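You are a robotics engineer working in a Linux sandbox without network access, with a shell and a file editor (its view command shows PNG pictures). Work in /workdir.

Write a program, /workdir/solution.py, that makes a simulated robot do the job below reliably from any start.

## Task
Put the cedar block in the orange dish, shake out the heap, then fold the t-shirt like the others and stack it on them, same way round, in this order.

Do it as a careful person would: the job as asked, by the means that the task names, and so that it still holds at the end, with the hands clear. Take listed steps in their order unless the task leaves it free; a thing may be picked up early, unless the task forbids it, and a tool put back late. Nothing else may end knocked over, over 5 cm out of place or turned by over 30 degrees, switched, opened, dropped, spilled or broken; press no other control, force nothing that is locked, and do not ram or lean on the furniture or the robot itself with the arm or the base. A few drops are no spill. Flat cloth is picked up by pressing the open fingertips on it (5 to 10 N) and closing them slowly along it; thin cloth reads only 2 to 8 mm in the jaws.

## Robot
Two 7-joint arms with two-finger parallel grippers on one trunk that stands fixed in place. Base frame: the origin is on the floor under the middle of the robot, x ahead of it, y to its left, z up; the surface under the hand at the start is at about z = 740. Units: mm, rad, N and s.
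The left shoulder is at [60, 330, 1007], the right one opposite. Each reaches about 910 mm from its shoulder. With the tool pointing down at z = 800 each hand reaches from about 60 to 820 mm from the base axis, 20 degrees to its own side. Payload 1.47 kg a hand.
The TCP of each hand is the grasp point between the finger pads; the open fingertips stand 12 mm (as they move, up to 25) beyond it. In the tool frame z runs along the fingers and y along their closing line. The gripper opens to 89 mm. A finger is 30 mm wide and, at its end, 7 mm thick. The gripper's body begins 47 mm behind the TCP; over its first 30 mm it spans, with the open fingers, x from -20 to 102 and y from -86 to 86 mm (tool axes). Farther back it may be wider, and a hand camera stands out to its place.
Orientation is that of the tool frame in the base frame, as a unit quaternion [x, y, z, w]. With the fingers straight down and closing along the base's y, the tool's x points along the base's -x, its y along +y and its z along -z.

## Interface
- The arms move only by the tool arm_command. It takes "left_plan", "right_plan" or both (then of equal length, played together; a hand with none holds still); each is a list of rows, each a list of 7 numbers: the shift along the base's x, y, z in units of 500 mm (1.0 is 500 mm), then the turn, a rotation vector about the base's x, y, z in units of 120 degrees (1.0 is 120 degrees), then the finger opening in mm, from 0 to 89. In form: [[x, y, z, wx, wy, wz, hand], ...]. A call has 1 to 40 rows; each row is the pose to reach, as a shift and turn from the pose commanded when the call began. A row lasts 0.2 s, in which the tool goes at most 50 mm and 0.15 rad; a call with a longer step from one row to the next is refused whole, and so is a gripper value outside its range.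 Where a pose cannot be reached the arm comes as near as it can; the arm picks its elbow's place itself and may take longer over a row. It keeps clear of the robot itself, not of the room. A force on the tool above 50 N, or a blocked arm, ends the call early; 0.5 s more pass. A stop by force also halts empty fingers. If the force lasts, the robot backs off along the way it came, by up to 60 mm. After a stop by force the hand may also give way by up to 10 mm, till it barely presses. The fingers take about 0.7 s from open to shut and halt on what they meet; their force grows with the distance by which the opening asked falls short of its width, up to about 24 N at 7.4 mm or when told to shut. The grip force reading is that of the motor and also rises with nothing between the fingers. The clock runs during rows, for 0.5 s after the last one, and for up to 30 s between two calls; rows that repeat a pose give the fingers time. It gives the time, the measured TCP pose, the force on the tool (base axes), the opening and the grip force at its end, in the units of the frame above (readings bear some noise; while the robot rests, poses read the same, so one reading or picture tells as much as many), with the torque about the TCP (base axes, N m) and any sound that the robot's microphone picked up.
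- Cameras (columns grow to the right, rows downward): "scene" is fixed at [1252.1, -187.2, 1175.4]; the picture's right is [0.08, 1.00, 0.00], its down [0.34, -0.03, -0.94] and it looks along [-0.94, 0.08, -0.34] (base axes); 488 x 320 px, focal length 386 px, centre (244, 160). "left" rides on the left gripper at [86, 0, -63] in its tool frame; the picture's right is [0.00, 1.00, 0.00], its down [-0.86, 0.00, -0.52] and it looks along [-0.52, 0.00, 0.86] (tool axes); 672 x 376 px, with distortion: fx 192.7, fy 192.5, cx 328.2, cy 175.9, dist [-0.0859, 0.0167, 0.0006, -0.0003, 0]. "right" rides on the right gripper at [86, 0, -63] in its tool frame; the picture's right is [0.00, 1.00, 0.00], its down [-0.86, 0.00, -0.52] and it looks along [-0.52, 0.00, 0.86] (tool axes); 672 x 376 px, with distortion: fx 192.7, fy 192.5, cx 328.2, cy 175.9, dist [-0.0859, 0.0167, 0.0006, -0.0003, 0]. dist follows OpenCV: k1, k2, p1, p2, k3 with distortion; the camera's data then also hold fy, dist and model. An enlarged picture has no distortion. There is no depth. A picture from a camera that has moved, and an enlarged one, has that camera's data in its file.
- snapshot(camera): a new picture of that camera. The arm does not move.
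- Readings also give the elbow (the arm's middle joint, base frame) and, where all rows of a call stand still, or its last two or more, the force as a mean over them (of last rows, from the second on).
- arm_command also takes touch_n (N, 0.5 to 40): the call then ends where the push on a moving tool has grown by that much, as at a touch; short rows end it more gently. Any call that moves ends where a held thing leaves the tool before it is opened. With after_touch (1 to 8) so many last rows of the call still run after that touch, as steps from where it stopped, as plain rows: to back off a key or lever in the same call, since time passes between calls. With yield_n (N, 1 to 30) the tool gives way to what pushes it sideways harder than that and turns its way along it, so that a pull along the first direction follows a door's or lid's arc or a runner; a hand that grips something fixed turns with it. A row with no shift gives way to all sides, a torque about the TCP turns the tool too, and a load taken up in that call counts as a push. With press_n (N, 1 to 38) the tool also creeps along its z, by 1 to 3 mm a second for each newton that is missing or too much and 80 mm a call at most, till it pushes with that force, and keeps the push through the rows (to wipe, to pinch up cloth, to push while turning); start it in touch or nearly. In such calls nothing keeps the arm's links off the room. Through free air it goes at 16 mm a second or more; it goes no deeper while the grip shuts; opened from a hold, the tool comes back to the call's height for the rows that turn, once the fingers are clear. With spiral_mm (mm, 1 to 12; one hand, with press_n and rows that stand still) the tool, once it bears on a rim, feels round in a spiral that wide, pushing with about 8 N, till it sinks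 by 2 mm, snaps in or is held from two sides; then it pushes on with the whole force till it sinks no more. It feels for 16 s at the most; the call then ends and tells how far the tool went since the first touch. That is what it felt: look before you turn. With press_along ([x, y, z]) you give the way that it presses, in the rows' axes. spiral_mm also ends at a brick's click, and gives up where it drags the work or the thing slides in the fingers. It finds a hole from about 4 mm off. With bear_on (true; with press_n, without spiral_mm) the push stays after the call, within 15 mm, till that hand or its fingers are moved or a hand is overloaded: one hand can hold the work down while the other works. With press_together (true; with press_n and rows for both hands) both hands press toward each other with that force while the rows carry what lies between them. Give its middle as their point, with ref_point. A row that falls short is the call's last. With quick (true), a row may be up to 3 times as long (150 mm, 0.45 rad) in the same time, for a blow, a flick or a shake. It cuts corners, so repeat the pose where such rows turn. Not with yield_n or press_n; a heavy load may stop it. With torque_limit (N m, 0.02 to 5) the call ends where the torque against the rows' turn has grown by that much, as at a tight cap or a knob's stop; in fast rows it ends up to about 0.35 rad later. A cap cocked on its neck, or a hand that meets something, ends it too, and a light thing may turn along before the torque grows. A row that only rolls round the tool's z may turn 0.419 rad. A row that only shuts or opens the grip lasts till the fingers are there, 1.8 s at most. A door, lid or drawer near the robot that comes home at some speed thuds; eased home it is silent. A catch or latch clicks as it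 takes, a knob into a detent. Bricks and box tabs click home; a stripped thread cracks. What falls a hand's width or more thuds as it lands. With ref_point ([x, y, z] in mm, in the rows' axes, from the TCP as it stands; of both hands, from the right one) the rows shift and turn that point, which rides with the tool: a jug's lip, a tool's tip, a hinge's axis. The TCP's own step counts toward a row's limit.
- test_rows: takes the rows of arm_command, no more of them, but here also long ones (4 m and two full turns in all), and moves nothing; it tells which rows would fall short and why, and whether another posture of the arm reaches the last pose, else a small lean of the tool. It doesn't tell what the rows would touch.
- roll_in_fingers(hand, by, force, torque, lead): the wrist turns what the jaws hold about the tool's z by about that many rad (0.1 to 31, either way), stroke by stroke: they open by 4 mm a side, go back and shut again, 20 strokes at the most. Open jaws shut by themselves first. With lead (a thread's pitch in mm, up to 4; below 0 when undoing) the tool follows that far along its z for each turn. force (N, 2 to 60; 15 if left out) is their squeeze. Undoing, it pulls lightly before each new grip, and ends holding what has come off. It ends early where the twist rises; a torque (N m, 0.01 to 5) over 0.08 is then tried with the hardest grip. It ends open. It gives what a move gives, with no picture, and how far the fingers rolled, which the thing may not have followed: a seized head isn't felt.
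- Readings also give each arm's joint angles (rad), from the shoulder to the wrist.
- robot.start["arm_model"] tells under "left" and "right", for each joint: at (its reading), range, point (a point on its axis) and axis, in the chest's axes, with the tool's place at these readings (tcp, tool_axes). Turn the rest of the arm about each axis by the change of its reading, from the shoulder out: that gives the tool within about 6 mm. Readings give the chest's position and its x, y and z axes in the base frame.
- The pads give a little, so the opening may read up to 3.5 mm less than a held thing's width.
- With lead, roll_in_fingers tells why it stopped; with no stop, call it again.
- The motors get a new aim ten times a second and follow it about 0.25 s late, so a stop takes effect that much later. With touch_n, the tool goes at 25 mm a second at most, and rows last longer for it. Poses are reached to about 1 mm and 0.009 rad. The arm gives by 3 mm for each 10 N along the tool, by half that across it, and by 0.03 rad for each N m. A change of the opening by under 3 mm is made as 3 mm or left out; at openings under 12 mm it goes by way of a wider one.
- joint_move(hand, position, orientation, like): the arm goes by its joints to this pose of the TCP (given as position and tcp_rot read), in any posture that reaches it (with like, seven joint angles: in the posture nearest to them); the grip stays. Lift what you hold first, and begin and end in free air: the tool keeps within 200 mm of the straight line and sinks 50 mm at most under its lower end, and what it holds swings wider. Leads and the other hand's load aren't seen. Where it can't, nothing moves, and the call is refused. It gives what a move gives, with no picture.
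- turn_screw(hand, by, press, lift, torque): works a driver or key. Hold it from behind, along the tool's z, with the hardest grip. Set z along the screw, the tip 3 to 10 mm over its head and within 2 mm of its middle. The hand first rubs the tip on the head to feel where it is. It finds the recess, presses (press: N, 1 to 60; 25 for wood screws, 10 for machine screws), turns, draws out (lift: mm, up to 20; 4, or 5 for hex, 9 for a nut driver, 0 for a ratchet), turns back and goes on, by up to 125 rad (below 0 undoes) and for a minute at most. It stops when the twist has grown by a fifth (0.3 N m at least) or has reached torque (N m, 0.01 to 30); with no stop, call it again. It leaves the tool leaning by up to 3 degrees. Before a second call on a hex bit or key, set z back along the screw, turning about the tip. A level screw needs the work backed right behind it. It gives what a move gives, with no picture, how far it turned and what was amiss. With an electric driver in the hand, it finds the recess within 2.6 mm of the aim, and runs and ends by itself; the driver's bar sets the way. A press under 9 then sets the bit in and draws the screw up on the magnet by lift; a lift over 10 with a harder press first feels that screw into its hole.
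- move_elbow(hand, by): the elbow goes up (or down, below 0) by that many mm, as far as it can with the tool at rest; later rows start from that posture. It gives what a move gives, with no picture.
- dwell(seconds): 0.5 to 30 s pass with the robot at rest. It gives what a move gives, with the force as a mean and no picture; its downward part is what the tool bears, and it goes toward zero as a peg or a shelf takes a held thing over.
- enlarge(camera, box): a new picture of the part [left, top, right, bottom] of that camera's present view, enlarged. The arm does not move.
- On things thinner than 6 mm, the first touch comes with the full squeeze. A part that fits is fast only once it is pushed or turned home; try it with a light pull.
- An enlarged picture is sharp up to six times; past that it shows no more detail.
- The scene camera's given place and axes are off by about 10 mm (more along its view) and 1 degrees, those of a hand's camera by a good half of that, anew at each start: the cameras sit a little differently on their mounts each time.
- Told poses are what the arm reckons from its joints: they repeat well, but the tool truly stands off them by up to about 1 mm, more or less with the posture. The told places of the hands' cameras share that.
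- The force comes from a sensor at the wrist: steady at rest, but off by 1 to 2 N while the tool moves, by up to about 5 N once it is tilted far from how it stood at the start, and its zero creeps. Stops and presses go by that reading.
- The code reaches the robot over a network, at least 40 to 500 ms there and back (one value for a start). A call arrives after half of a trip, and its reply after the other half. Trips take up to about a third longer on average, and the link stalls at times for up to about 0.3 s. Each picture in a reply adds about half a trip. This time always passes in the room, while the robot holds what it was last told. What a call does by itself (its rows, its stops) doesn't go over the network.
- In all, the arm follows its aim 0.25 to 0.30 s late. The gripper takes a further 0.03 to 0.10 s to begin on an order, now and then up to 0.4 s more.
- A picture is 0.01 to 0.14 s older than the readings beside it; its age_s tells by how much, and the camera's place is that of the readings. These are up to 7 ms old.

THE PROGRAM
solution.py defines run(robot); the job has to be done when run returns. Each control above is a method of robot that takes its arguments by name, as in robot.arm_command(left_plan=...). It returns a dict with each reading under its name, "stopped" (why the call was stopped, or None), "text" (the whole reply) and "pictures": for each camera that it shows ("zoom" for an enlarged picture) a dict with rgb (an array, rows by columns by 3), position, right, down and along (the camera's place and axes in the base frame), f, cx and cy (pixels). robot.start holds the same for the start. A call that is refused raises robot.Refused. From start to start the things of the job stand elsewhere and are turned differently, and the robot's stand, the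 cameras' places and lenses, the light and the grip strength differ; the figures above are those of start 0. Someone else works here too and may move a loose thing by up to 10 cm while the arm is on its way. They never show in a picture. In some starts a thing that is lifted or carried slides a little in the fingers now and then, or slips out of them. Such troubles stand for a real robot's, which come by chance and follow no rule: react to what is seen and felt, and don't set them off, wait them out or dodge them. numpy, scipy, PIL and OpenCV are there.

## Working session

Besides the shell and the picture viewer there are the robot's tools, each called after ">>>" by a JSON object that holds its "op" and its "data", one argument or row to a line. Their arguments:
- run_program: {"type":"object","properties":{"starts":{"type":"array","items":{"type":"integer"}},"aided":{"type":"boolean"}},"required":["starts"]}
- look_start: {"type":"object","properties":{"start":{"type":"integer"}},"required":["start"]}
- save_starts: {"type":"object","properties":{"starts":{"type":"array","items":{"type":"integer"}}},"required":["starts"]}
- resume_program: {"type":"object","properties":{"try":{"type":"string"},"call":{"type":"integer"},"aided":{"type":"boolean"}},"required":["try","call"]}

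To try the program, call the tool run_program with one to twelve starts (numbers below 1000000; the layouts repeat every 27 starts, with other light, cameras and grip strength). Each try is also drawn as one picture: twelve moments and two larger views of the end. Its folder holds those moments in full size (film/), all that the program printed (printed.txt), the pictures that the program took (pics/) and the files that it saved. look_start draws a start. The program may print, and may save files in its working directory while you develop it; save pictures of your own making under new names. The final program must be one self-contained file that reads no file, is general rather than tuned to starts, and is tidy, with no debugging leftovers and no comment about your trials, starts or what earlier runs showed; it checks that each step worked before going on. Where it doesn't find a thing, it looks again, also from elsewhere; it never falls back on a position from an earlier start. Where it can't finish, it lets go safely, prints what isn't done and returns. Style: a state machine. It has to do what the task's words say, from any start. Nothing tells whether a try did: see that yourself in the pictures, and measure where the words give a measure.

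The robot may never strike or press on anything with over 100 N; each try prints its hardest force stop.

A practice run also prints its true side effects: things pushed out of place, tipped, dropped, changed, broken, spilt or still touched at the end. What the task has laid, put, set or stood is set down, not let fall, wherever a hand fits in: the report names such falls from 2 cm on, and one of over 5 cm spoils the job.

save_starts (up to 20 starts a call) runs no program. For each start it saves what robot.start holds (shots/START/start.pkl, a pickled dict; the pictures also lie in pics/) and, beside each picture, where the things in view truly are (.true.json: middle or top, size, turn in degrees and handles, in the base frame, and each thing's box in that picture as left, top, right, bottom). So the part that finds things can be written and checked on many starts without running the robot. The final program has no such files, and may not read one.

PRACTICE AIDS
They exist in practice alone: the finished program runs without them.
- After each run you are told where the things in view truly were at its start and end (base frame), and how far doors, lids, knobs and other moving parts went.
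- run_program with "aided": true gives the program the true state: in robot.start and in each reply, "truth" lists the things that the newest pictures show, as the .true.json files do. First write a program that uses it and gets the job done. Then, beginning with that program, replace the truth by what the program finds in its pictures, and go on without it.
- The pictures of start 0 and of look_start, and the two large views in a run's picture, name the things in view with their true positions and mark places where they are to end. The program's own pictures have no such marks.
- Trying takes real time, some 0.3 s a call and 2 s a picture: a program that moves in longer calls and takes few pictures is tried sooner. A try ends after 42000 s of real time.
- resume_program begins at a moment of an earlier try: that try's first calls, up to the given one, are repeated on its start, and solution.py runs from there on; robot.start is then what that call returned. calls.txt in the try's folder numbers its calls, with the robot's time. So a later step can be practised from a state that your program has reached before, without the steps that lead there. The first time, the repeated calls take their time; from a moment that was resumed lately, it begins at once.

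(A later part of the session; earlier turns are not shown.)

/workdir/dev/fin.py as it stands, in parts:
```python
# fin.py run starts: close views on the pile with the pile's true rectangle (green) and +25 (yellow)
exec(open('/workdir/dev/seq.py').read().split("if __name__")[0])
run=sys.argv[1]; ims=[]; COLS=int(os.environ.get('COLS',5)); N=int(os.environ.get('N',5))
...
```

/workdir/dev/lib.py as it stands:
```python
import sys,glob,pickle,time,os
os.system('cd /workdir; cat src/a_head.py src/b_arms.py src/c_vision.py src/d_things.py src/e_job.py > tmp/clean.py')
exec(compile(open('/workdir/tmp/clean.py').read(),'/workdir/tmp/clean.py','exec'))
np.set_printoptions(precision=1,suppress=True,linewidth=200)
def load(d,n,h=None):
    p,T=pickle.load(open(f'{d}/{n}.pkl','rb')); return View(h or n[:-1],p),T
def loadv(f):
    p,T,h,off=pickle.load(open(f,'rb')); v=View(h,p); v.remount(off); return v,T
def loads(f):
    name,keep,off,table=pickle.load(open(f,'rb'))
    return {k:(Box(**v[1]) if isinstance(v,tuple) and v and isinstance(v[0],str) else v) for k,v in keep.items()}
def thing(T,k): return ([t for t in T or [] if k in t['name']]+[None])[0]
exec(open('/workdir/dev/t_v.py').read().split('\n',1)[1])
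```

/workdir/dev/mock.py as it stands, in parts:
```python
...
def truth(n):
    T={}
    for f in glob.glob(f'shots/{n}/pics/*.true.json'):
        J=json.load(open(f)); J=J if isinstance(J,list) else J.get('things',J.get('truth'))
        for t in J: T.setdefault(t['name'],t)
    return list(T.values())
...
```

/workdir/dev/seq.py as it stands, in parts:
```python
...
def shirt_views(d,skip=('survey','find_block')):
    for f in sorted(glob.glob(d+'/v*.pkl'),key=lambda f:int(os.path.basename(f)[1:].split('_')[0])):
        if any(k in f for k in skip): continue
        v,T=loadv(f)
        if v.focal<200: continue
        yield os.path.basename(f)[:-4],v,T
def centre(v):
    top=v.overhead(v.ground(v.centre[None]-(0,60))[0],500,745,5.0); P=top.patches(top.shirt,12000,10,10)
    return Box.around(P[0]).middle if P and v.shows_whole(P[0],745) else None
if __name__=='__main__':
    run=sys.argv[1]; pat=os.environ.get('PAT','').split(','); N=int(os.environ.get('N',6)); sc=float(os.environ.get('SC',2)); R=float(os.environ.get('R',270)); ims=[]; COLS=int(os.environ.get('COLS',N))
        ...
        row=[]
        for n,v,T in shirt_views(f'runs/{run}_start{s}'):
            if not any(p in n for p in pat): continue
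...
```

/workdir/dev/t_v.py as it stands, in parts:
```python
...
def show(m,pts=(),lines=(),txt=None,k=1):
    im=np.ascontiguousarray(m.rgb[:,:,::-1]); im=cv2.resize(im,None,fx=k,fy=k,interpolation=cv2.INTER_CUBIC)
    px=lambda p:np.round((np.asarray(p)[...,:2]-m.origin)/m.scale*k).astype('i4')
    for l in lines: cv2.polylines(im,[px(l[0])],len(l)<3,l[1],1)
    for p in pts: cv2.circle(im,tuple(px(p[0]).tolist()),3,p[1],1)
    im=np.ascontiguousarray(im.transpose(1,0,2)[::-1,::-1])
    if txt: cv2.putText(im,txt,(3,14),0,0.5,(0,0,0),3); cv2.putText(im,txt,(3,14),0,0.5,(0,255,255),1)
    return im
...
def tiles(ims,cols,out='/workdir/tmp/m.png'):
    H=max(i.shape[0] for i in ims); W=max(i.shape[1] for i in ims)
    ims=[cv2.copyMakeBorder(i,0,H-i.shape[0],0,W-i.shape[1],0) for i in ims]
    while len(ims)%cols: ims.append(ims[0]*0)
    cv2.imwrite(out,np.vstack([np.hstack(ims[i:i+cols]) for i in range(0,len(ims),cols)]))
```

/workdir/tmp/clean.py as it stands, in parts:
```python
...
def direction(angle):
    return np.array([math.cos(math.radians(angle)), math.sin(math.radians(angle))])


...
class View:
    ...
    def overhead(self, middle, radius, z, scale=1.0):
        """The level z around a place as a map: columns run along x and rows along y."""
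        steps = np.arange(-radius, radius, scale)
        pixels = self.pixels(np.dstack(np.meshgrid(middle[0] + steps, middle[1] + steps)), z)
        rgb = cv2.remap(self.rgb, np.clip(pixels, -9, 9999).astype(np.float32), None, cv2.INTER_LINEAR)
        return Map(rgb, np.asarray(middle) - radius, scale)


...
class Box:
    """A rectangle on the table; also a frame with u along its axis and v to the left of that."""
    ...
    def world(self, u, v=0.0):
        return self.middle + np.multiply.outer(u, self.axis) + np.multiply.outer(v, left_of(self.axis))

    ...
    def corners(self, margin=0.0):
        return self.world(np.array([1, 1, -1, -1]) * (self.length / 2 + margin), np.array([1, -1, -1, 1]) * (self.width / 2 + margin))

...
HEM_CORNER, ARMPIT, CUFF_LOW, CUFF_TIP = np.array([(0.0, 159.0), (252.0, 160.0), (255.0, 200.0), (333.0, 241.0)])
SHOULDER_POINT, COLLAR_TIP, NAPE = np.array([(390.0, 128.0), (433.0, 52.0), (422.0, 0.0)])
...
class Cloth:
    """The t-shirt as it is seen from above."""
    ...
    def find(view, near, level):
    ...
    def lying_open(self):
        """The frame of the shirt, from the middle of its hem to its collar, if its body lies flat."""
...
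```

View /workdir/tmp/m.png

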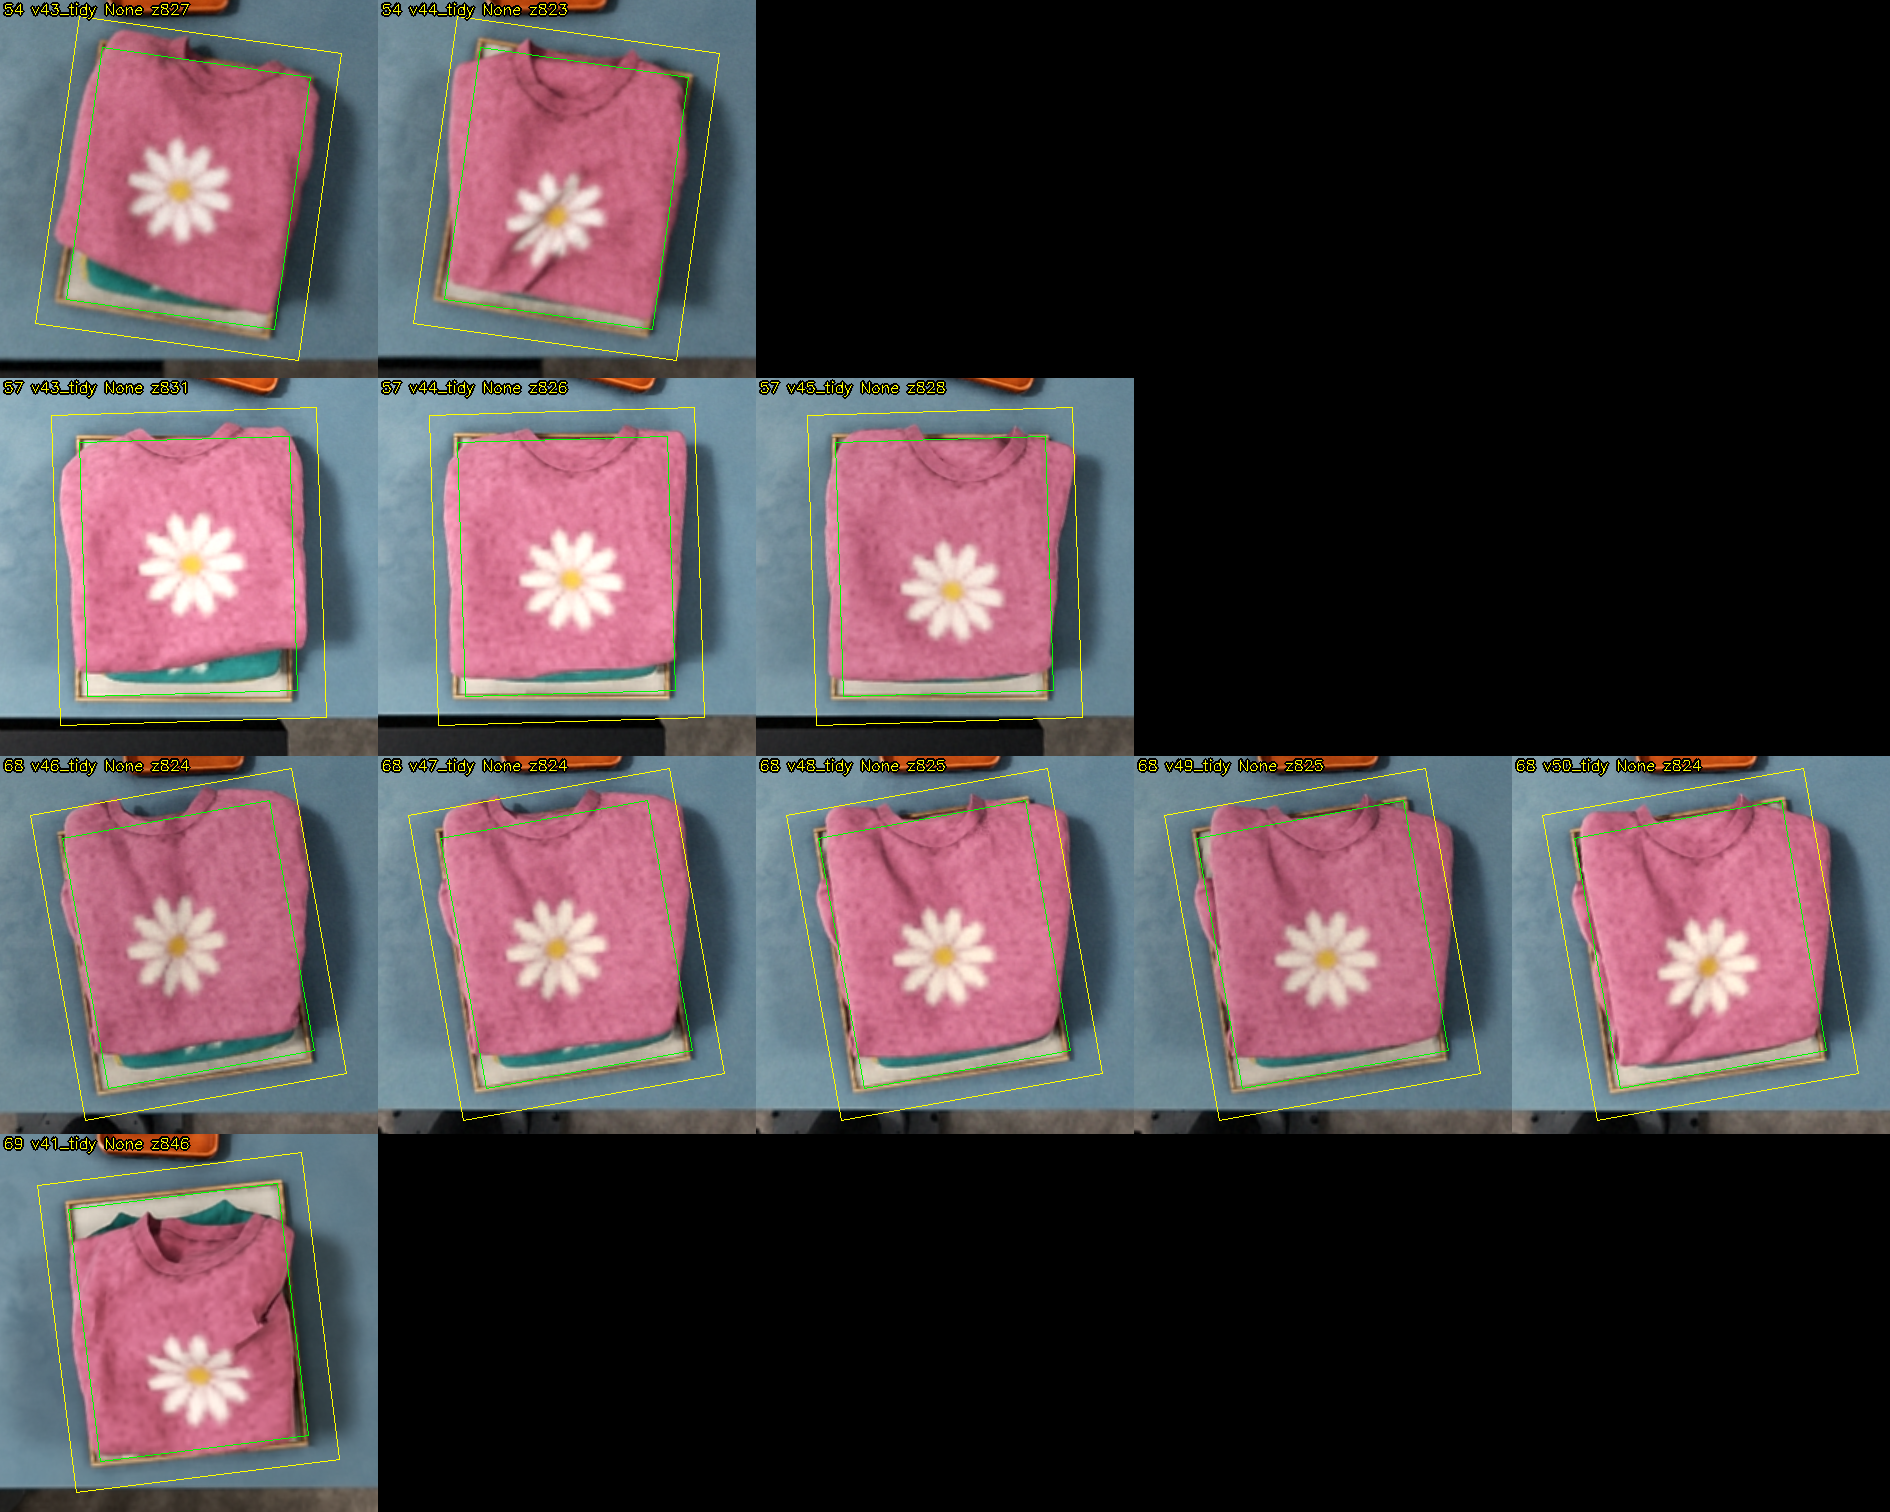

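```bash
cd /workdir; cat > dev/sl.py <<'E'
exec(open('/workdir/dev/seq.py').read().split("if __name__")[0])
run=sys.argv[1]; ims=[]
for s in sys.argv[2:]:
    V=[x for x in shirt_views(f'runs/{run}_start{s}') if 'judge' in x[0] or 'spread' in x[0]][1:3]
    for n,v,T in V:
        c=Cloth.find(v,centre(v),743); fr=c.lying_open()
        if fr is None: fr=Box(centre(v)-(215,0),direction(0))
        top=v.overhead(fr.world(330),270,743,0.9); im=top.rgb.copy()
        half=np.array([(0,0),HEM_CORNER,ARMPIT,CUFF_LOW,CUFF_TIP,SHOULDER_POINT,COLLAR_TIP,NAPE]); poly=fr.world(*np.vstack([half,half[::-1]*(1,-1)]).T)
        cv2.polylines(im,[np.round((poly-top.origin)/top.scale).astype('i4')],True,(255,255,0),1); top.rgb=im
        ims.append(np.ascontiguousarray(show(top,txt='')[150:470])); cv2.putText(ims[-1],f'{s} {n}',(5,15),0,0.5,(255,255,0),1)
W=np.vstack([np.hstack(ims[i:i+4]) for i in range(0,len(ims),4)]); cv2.imwrite('tmp/m.png',cv2.resize(W,None,fx=0.8,fy=0.8,interpolation=cv2.INTER_AREA)[...,::-1])
E
python3 dev/sl.py 019 54 57 67 58 63 68 80 62 69 78; ls runs/019_start57/film
```

```text
00_0s.png
01_25s.png
02_47s.png
03_70s.png
04_93s.png
05_116s.png
06_147s.png
07_173s.png
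08_217s.png
09_272s.png
10_324s.png
11_373s.png
```

View /workdir/tmp/m.png

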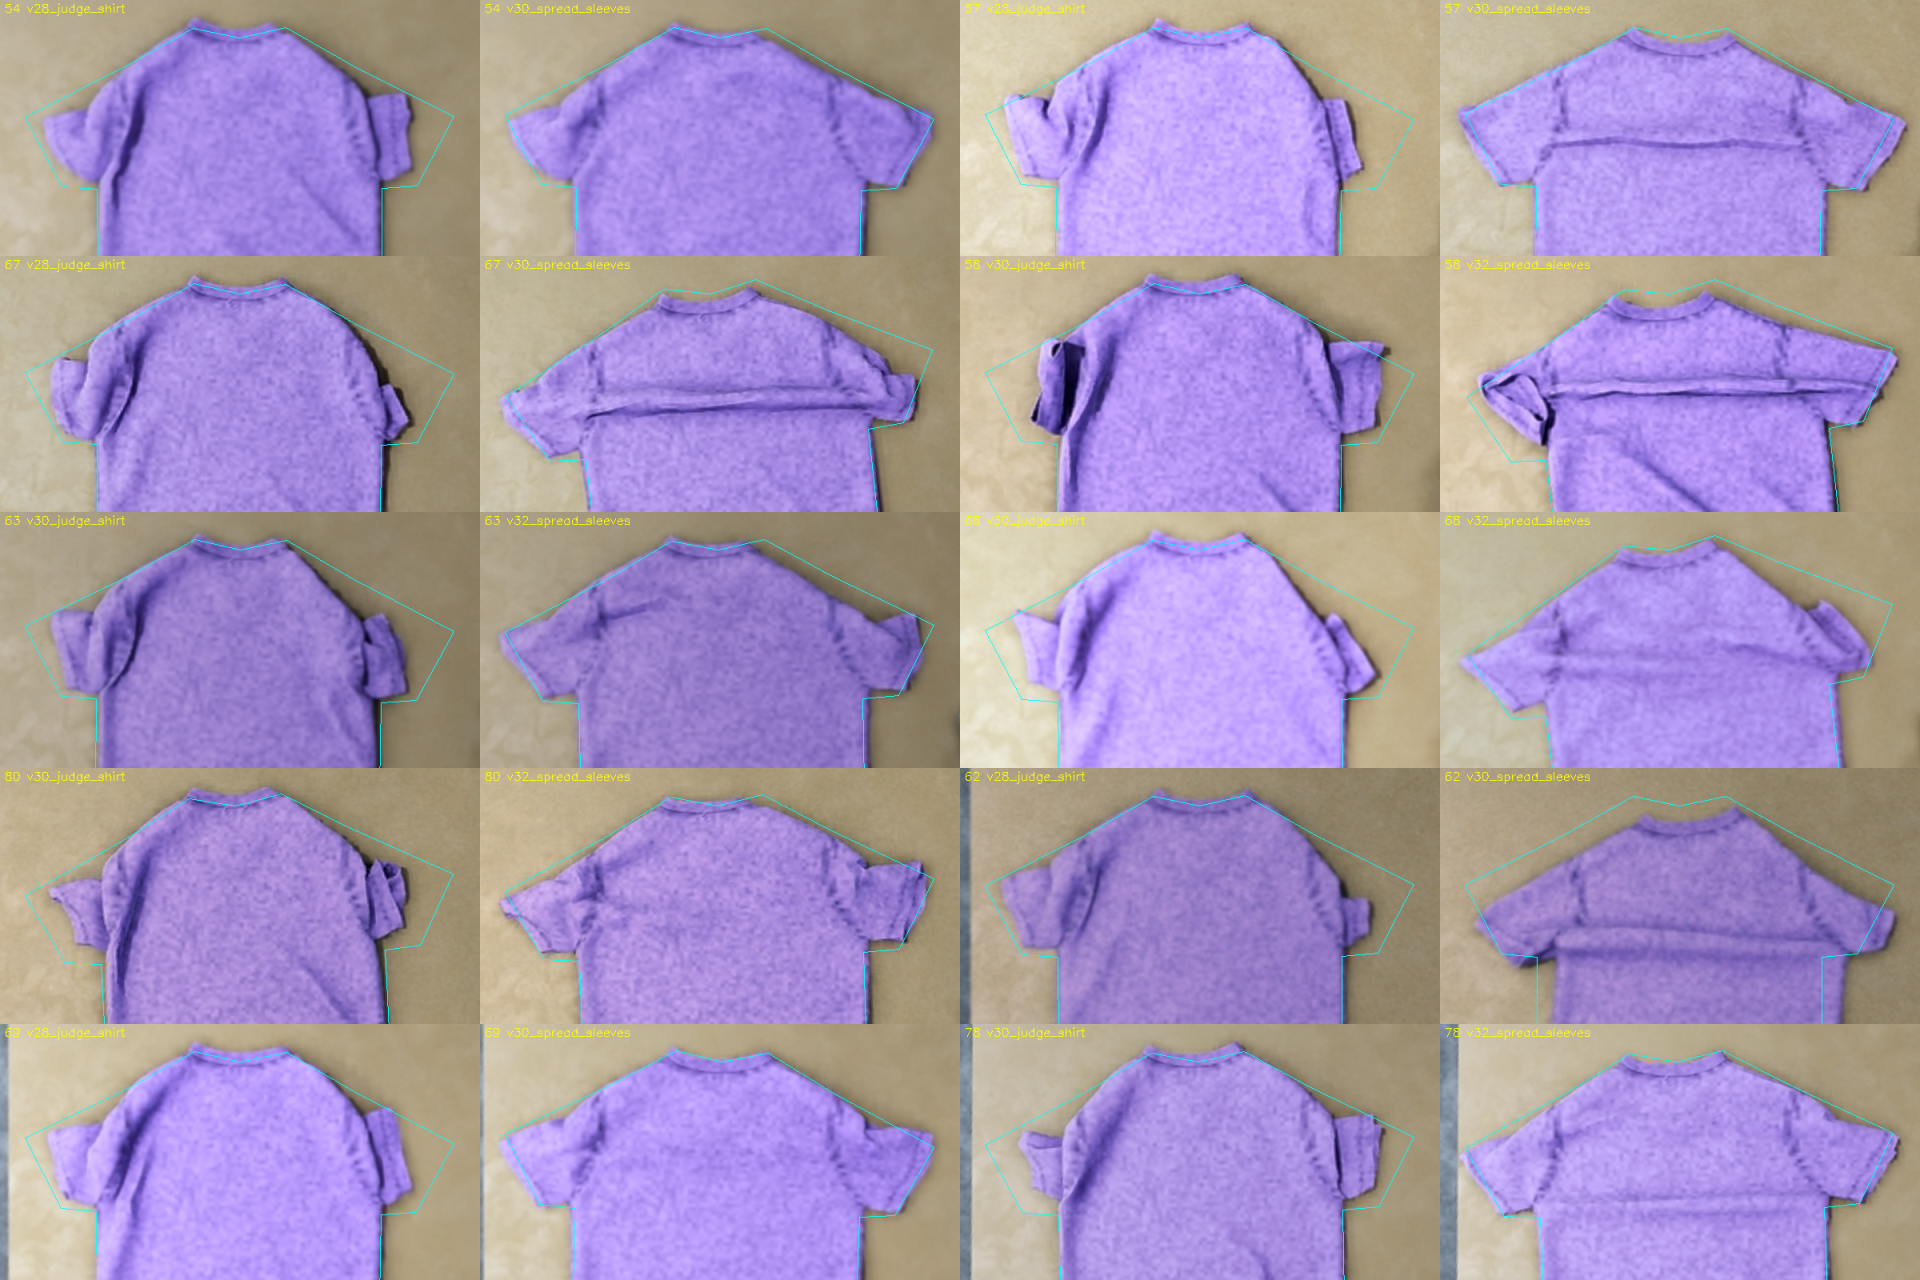

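```bash
cd /workdir; for s in 54 57; do echo "--- $s"; sed -n '/== turn_over/,/== tidy/p' runs/019_start$s/log.txt | cut -c1-290 ; done; echo --- 69; sed -n '/== turn_over/,/== tidy/p' runs/019_start69/log.txt | cut -c1-250; python3 - <<'E'
import cv2,glob,numpy as np
ims=[]
for s in (54,57,69,58,76,68,80,78):
    for f in sorted(glob.glob(f'/workdir/runs/019_start{s}/pics/*scene.png'))[1:][:1]:
        im=cv2.imread(f); cv2.putText(im,str(s),(5,15),0,0.5,(0,255,255),1); ims.append(im)
cv2.imwrite('/workdir/tmp/m.png',np.vstack([np.hstack(ims[:4]),np.hstack(ims[4:8])]))
E
```

```text
--- 54
== turn_over t=247.1 R3611 calls=122
  t=249.8 R3621 l[300,540,1130,200,0,0,89] w88.4 F[0,0,0] J[0.2,-0.6,-0.6] 
  t=252.1 R3630 r[291,-493,1053,-180,14,0,89] w88.4 F[0,0,0] J[-0.1,-1.0,-0.4] 
  view v38_turn_over right {'own_corners': [[620.0, -15.0, 757.0], [606.0, 20.0, 752.0], [567.0, -19.0, 757.0], [580.0, 23.0, 750.0]], 'neck': [662.0, -1.0, 742.0], 'lies_open': 0.28, 'top_z': 777.0}
  t=254.2 R3639 r[301,-541,1130,-200,0,0,89] w88.4 F[0,0,0] J[-0.1,-0.5,-0.4] 
  t=257.5 R3651 l[505,4,1084,180,14,0,89] w88.4 F[0,0,0] J[0.5,0.1,0.2] 
  view v39_turn_over left {'own_corners': [[620.0, -15.0, 757.0], [606.0, 20.0, 752.0], [567.0, -19.0, 757.0], [580.0, 23.0, 750.0]], 'neck': [662.0, -1.0, 742.0], 'lies_open': 0.28, 'top_z': 777.0}
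  t=261.1 R3665 l[300,539,1130,200,0,0,89] w88.4 F[0,0,0] J[0.2,-0.6,-0.6] 
  t=263.8 R3675 r[557,-2,900,-91,0,0,89] w88.4 F[0,0,0] J[0.5,0.5,0.1] 
  t=265.1 R3679 r[559,-2,791,-91,0,0,89] w88.4 F[0,0,0] J[0.5,0.6,0.1] 
  t=266.3 R3701 r[557,-2,739,-91,0,0,89] w88.8 F[0,0,2] J[0.5,0.7,0.1] 
  t=269.6 R3847 r[462,-3,736,-181,0,0,89] w88.8 F[1,0,2] J[0.9,0.5,-0.2] 
  t=273.1 R3987 r[365,-2,736,-269,0,0,89] w88.8 F[1,0,3] J[1.3,0.3,-0.5] 
  t=274.4 R4025 r[365,-2,795,-270,0,0,89] w88.4 F[0,0,0] J[1.4,0.2,-0.5] 
== stack t=274.4 R4025 calls=135
  t=276.7 R4031 r[303,-2,1084,-180,14,0,89] w88.4 F[0,0,0] J[1.6,-0.4,-0.4] 
  view v41_stack right {'own_corners': [[301.0, 1.0, 752.0], [319.0, -33.0, 749.0], [351.0, 13.0, 755.0], [344.0, -32.0, 749.0]], 'neck': [258.0, -23.0, 742.0], 'lies_open': 0.29, 'top_z': 776.0}
  t=279.8 R4040 l[483,65,900,270,-35,0,36] w36.3 F[0,0,0] J[0.4,0.7,-0.0] r[484,-62,900,-270,-35,0,36] w35.5 F[0,0,0] J[0.9,0.8,-0.8] 
  t=281.5 R4057 l[483,66,762,270,-35,0,36] w36.3 F[0,0,0] J[0.4,0.8,-0.0] r[482,-63,762,-270,-35,0,36] w35.5 F[0,0,0] J[0.9,1.0,-0.7] 
  t=283.2 R4105 l[483,66,753,270,-35,0,36] w35.9 F[0,0,1] J[0.4,0.8,-0.0] r[483,-63,753,-270,-35,0,36] w35.5 F[0,0,1] J[0.9,1.0,-0.7] stopped in row 5 (left hand): the force on the tool changed by as much as w
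  t=285.7 R4206 l[458,65,747,270,-35,0,0] w5.2 F[-2,0,5] J[0.5,0.8,-0.0] r[457,-62,749,-270,-35,0,0] w9.2 F[-2,0,8] J[1.0,0.9,-0.7] 
  t=291.3 R4446 l[484,-445,1030,262,28,-51,0] w3.7 F[0,-3,-1] J[1.0,0.9,0.1] r[468,-579,1029,-278,1,0,0] w7.8 F[0,3,0] J[1.4,-1.0,-1.2] 
  t=295.1 R4616 l[304,-416,822,262,30,-14,0] w3.7 F[0,0,0] J[1.5,1.0,-0.2] r[282,-549,822,-278,27,-4,0] w7.8 F[0,0,0] J[0.0,-1.7,-1.5]  left hand out of reach, approached as far as the arm can: row 14 (row 14: the arm would meet the other arm; short by 12.0 mm and 0.017 rad) right hand out
  t=296.4 R4669 l[305,-416,821,262,30,-14,22] w21.5 F[0,0,0] J[1.5,1.0,-0.2] r[282,-550,821,-278,26,-4,22] w21.5 F[0,-1,0] J[0.0,-1.7,-1.5] stopped in row 2 (left hand): the arm was blocked (arm near the other arm); left hand out of reach, approached as far as the arm can: row 2 (row 2: th
  t=297.7 R4706 l[316,-347,892,262,31,-14,22] w21.5 F[0,0,0] J[1.6,0.7,-0.4] r[270,-619,892,-278,26,-4,22] w21.5 F[0,-1,0] J[0.2,-1.7,-1.2] 
== tidy t=297.7 R4706 calls=146
--- 57
== turn_over t=282.1 R4041 calls=123
  t=284.9 R4049 l[300,541,1130,200,0,0,89] w88.8 F[0,0,0] J[0.1,-0.6,-0.5] 
  t=287.4 R4056 r[269,-359,1053,-180,14,0,89] w88.8 F[-1,0,-1] J[0.1,-1.2,-0.1] 
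  view v38_turn_over right {'own_corners': [[591.0, -26.0, 754.0], [580.0, 43.0, 750.0], [556.0, -20.0, 760.0], [562.0, 39.0, 747.0]], 'neck': [631.0, 7.0, 742.0], 'lies_open': 0.3, 'top_z': 781.0}
  t=290.2 R4066 r[300,-540,1131,-200,0,0,89] w88.8 F[0,0,0] J[0.0,-0.6,-0.5] 
  t=294.0 R4077 l[489,13,1083,180,14,0,89] w88.8 F[0,0,0] J[0.4,0.0,0.3] 
  view v39_turn_over left {'own_corners': [[591.0, -26.0, 754.0], [580.0, 43.0, 750.0], [556.0, -20.0, 760.0], [562.0, 39.0, 747.0]], 'neck': [631.0, 7.0, 742.0], 'lies_open': 0.3, 'top_z': 781.0}
  t=297.4 R4088 l[528,11,900,85,0,0,89] w88.8 F[0,0,0] J[0.3,0.4,0.4] 
  t=299.8 R4095 l[528,11,792,85,0,0,89] w88.8 F[0,0,0] J[0.3,0.5,0.3] 
  t=302.0 R4142 l[528,11,737,85,0,0,89] w88.8 F[0,0,2] J[0.3,0.6,0.3] 
  t=305.6 R4293 l[446,12,736,178,0,0,89] w88.8 F[1,0,3] J[0.7,0.4,-0.0] 
  t=309.4 R4448 l[365,11,736,270,0,0,89] w88.8 F[0,0,3] J[1.1,0.3,-0.3] 
  t=310.7 R4493 l[364,11,795,270,0,0,89] w88.8 F[0,0,0] J[1.1,0.1,-0.3] 
== stack t=310.7 R4493 calls=135
  t=313.4 R4500 l[303,10,1084,180,14,0,89] w88.8 F[0,0,0] J[1.4,-0.4,-0.2] 
  view v41_stack left {'own_corners': [[301.0, 46.0, 749.0], [315.0, -27.0, 750.0], [335.0, 39.0, 759.0], [330.0, -19.0, 745.0]], 'neck': [261.0, 14.0, 742.0], 'lies_open': 0.3, 'top_z': 778.0}
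  t=317.0 R4511 l[482,68,900,270,-35,0,36] w35.5 F[-1,0,0] J[0.8,0.7,-0.6] r[481,-59,900,-270,-35,0,36] w36.0 F[2,0,2] J[0.3,0.7,0.1] 
  t=318.9 R4523 l[483,70,763,270,-35,0,36] w35.5 F[0,0,1] J[0.8,0.9,-0.6] r[484,-59,763,-270,-35,0,36] w36.0 F[2,0,2] J[0.4,0.8,0.1] 
  t=320.9 R4578 l[483,69,753,270,-35,0,36] w35.2 F[-1,0,2] J[0.8,0.9,-0.6] r[482,-59,753,-270,-35,0,36] w36.0 F[2,0,2] J[0.4,0.8,0.1] stopped in row 5 (left hand): the force on the tool changed by as much as w
  t=323.7 R4681 l[456,68,749,270,-35,0,0] w8.5 F[-2,0,8] J[0.9,0.9,-0.6] r[457,-59,748,-270,-35,0,0] w4.5 F[1,0,7] J[0.4,0.8,0.1] 
  t=329.0 R4875 l[456,-287,1035,272,12,-19,0] w7.2 F[0,-3,-1] J[1.3,0.7,-0.4] r[461,-423,1037,-268,0,0,0] w3.5 F[0,4,0] J[0.2,-0.3,-0.4] 
  t=334.5 R5050 l[283,-293,842,271,24,1,0] w7.2 F[-2,-2,-1] J[1.8,0.8,-0.6] r[291,-425,843,-268,19,3,0] w3.5 F[-1,0,-2] J[0.2,-1.6,-1.1] stopped in row 14 (left hand): the arm was blocked (arm near the other arm) left hand out of reach, approached as far as the arm can: row 14 (row 14: the
  t=337.0 R5119 l[245,-293,889,272,24,1,22] w22.5 F[0,0,0] J[1.9,0.7,-0.6] r[247,-426,887,-268,19,3,22] w21.5 F[-1,0,-1] J[0.1,-1.8,-0.8] 
  t=338.6 R5124 l[243,-223,959,272,24,1,22] w22.5 F[0,0,0] J[2.0,0.4,-0.7] r[248,-497,958,-268,19,3,22] w21.5 F[-1,0,-1] J[0.2,-1.6,-0.8] 
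== tidy t=338.6 R5124 calls=146
--- 69
== turn_over t=265.2 R3965 calls=118
  t=268.1 R3973 l[300,540,1129,200,0,0,89] w88.8 F[0,0,0] J[-1.1,-0.5,0.3] 
  t=271.5 R3982 r[339,-685,1054,-180,14,0,89] w88.4 F[-1,0,0] J[-0.3,-0.3,-0.6] 
  view v38_turn_over right {'own_corners': [[628.0, -128.0, 761.0], [611.0, -73.0, 755.0], [579.0, -128.0, 759.0], [587.0, -80.0, 751.0]], 'neck': [663.0, -103.0, 742.0], 'lies_open': 0.31, 'top_z': 780.0}
  t=275.4 R3995 r[512,-102,1083,-180,14,0,89] w88.4 F[-1,0,0] J[-0.1,-0.1,0.5] 
  view v39_turn_over right {'own_corners': [[628.0, -128.0, 761.0], [611.0, -73.0, 755.0], [579.0, -128.0, 759.0], [587.0, -80.0, 751.0]], 'neck': [663.0, -103.0, 742.0], 'lies_open': 0.31, 'top_z': 780.0}
  t=277.8 R4002 r[546,-208,900,-182,2,35,36] w36.0 F[-1,0,0] J[-0.2,0.1,0.2] 
  t=279.6 R4017 r[546,-209,762,-182,1,35,36] w36.0 F[-1,0,0] J[-0.2,0.4,0.2] 
  t=281.3 R4056 r[546,-208,753,-182,1,35,36] w36.0 F[-1,0,1] J[-0.2,0.4,0.2] stopped in row 4 (right hand): the force on the tool changed by as much as 
  t=284.1 R4150 r[549,-172,749,-182,1,35,0] w8.1 F[-1,2,6] J[-0.2,0.5,0.3] 
  t=291.6 R4411 r[404,-797,994,-173,0,0,0] w7.2 F[0,0,-1] J[-0.5,0.4,-0.5] 
  t=295.6 R4582 r[383,-612,798,-173,4,-31,0] w7.5 F[0,-3,6] J[-0.2,0.0,-0.5] 
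  t=298.7 R4717 r[376,-566,840,-173,4,-30,22] w22.4 F[-1,0,0] J[-0.1,-0.2,-0.4] 
== tidy t=298.7 R4717 calls=131
```

View /workdir/tmp/m.png

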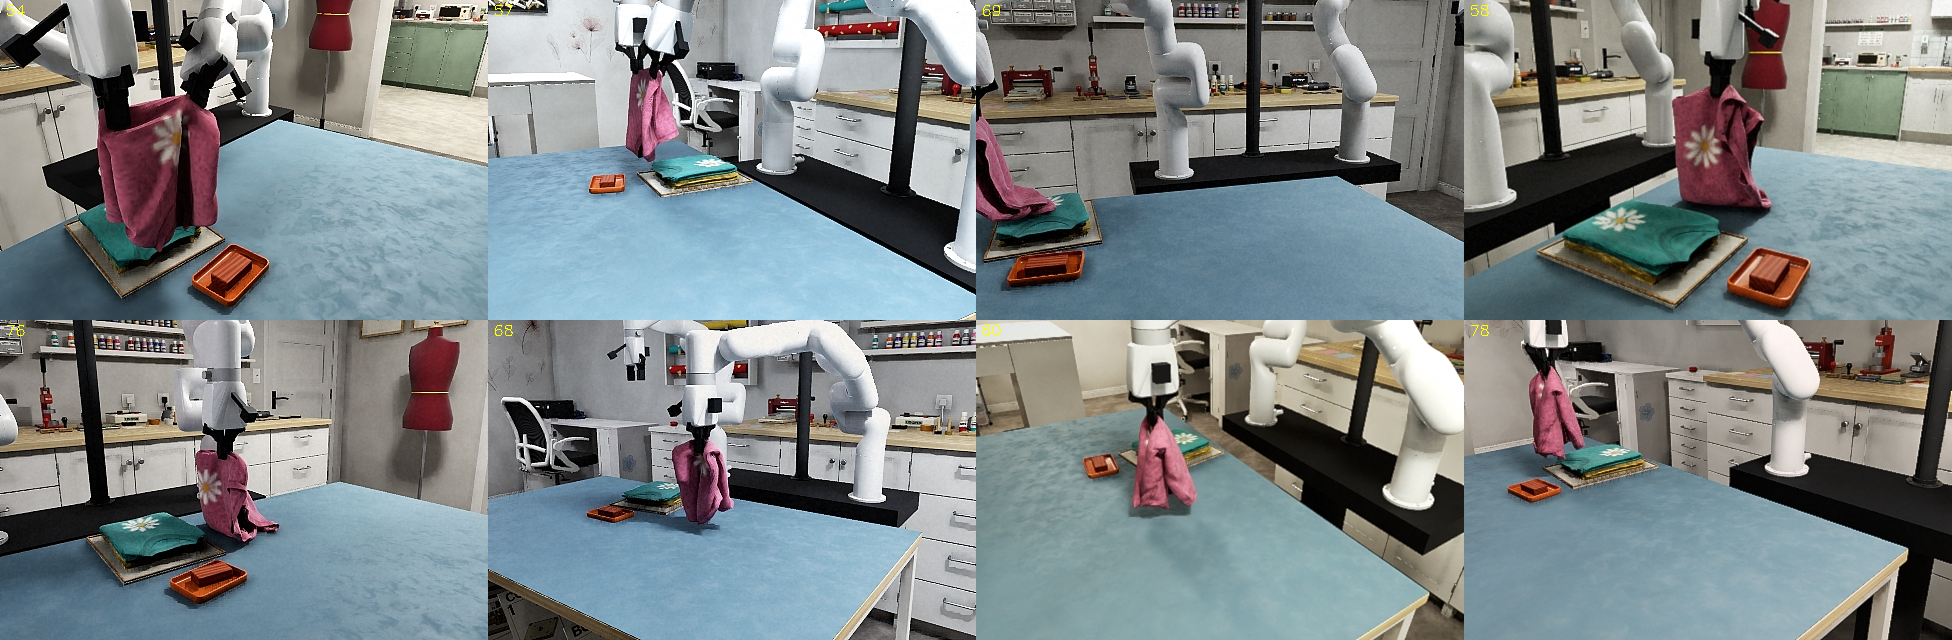

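```bash
cd /workdir; python3 - <<'E'
exec(open('/workdir/dev/lib.py').read())
s=pickle.load(open('shots/0/start.pkl','rb')); 
for k,v in s['arm_model']['left'].items(): print(k,v)
print({k:v for k,v in s.items() if k not in('pictures','arm_model','text')}.keys())
for st in (41,53):
    last={}
    for f in sorted(glob.glob(f'runs/018_start{st}/v*.pkl')):
        v,T=loadv(f)
        for k in ('teal','yellow','tray'):
            t=thing(T,k)
            if t and last.get(k)!=(t['centre'],t['yaw']): print(st,f[-22:],k,t['centre'],t['yaw']); last[k]=(t['centre'],t['yaw'])
exec(open('dev/mock.py').read().split('def truth')[1].split('def go')[0].join(['import json\ndef truth','']))
R=[]
for n in range(27):
    T=truth(n); t=thing(T,'teal'); d=thing(T,'dish'); h=thing(T,'pink')
    R.append((t['centre'][1],n,t['centre'][0],round(t['yaw']+90),(d.get('centre') or d['top'])[:2],h['centre'][:2]))
for r in sorted(R): print(r)
E
```

```text
at [0.11851, 0.12776, 0.42621, 1.49959, -0.05288, 1.52577, -2.59862]
range [[-3.05433, 3.05433], [-2.02458, 2.05949], [-3.05433, 3.05433], [-0.05236, 3.15905], [-3.05433, 3.05433], [-1.65806, 3.10669], [-3.05433, 3.05433]]
point [[60.0, 330.0, 0.0], [60.0, 330.0, 0.0], [97.0, 325.6, 290.6], [141.6, 298.4, 284.5], [439.4, 123.1, 346.4], [439.4, 123.1, 346.4], [504.5, 83.8, 249.4]]
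axis [[0.0, 0.0, -1.0], [0.1182, 0.993, 0.0], [-0.1264, 0.015, -0.9919], [0.5147, 0.8557, -0.0526], [-0.8548, 0.517, 0.0451], [0.5175, 0.8557, 0.0002], [0.0, -0.0002, 1.0]]
slides [False, False, False, False, False, False, False]
tcp [504.5, 83.8, 99.6]
tool_axes [[-1.0, 0.0009, 0.0], [0.0009, 1.0, 0.0002], [0.0, 0.0002, -1.0]]
dict_keys(['stopped', 'time', 'left_position', 'left_tcp_rot', 'left_contact_force', 'left_wrist_torque', 'left_grip_width', 'left_gripper_force', 'left_joint angles', 'left_elbow', 'right_position', 'right_tcp_rot', 'right_contact_force', 'right_wrist_torque', 'right_grip_width', 'right_gripper_force', 'right_joint angles', 'right_elbow', 'chest position', 'chest axes'])
41 start41/v12_survey.pkl teal [500.0, -234.0, 776.0] -80.0
41 start41/v12_survey.pkl yellow [499.0, -224.0, 755.0] -83.0
41 start41/v12_survey.pkl tray [497.0, -231.0, 744.0] -81.0
53 start53/v12_survey.pkl teal [499.0, -238.0, 776.0] -79.0
53 start53/v12_survey.pkl yellow [499.0, -229.0, 755.0] -81.0
53 start53/v12_survey.pkl tray [496.0, -236.0, 744.0] -80.0
(-738.0, 24, 441.0, -3, [664.0, -684.0], [713.0, -45.0])
(-683.0, 15, 399.0, 7, [609.0, -653.0], [679.0, 7.0])
(-626.0, 8, 450.0, -9, [670.0, -592.0], [656.0, 68.0])
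(-617.0, 10, 401.0, -8, [623.0, -638.0], [678.0, 28.0])
(-491.0, 0, 354.0, -8, [574.0, -469.0], [627.0, 205.0])
(-453.0, 21, 436.0, -1, [659.0, -447.0], [691.0, 184.0])
(-452.0, 23, 399.0, 4, [623.0, -439.0], [623.0, 222.0])
(-446.0, 12, 419.0, 2, [623.0, -451.0], [671.0, 193.0])
(-433.0, 13, 362.0, 7, [567.0, -404.0], [567.0, 263.0])
(-406.0, 6, 399.0, -9, [619.0, -453.0], [683.0, 228.0])
(-399.0, 17, 465.0, 0, [664.0, -379.0], [665.0, 258.0])
(-380.0, 9, 504.0, 13, [723.0, -398.0], [809.0, 279.0])
(-376.0, 16, 408.0, 3, [620.0, -320.0], [710.0, 332.0])
(-374.0, 19, 407.0, -2, [620.0, -415.0], [587.0, 274.0])
(-370.0, 5, 349.0, -4, [559.0, -321.0], [547.0, 308.0])
(-370.0, 20, 469.0, 3, [665.0, -330.0], [637.0, 335.0])
(-361.0, 18, 433.0, 1, [657.0, -426.0], [634.0, 297.0])
(-358.0, 3, 333.0, 1, [564.0, -398.0], [531.0, 282.0])
(-353.0, 25, 346.0, -1, [558.0, -420.0], [649.0, 265.0])
(-336.0, 1, 404.0, 12, [618.0, -353.0], [612.0, 294.0])
(-334.0, 4, 499.0, -1, [710.0, -321.0], [784.0, 302.0])
(-331.0, 7, 415.0, -3, [621.0, -326.0], [645.0, 288.0])
(-330.0, 2, 467.0, 3, [672.0, -352.0], [742.0, 318.0])
(-279.0, 11, 450.0, -7, [668.0, -304.0], [741.0, 353.0])
(-238.0, 26, 499.0, 11, [722.0, -259.0], [757.0, 393.0])
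(-234.0, 14, 500.0, 10, [718.0, -229.0], [789.0, 447.0])
(-16.0, 22, 335.0, 0, [554.0, 0.0], [617.0, 714.0])
```

```bash
cd /workdir; python3 - <<'E'
exec(open('/workdir/dev/lib.py').read())
ims=[]
for s,f in ((69,'v38_turn_over'),(78,'v40_turn_over'),(54,'v38_turn_over'),(57,'v38_turn_over')):
    v,T=loadv(f'runs/019_start{s}/{f}.pkl'); t=thing(T,'tray')
    top=v.overhead(np.array(t['centre'][:2]),180,749,0.75); b=Box(np.array(t['centre'][:2]),direction(t['yaw']+90),270,220)
    im=top.rgb.copy(); cv2.polylines(im,[np.round((b.corners()-top.origin)/top.scale).astype('i4')],True,(255,0,0),1); top.rgb=im
    ims.append(show(top,txt=str(s)))
tiles(ims,4)
E
cp tmp/m.png tmp/m1.png
```

```text
(no output)
```

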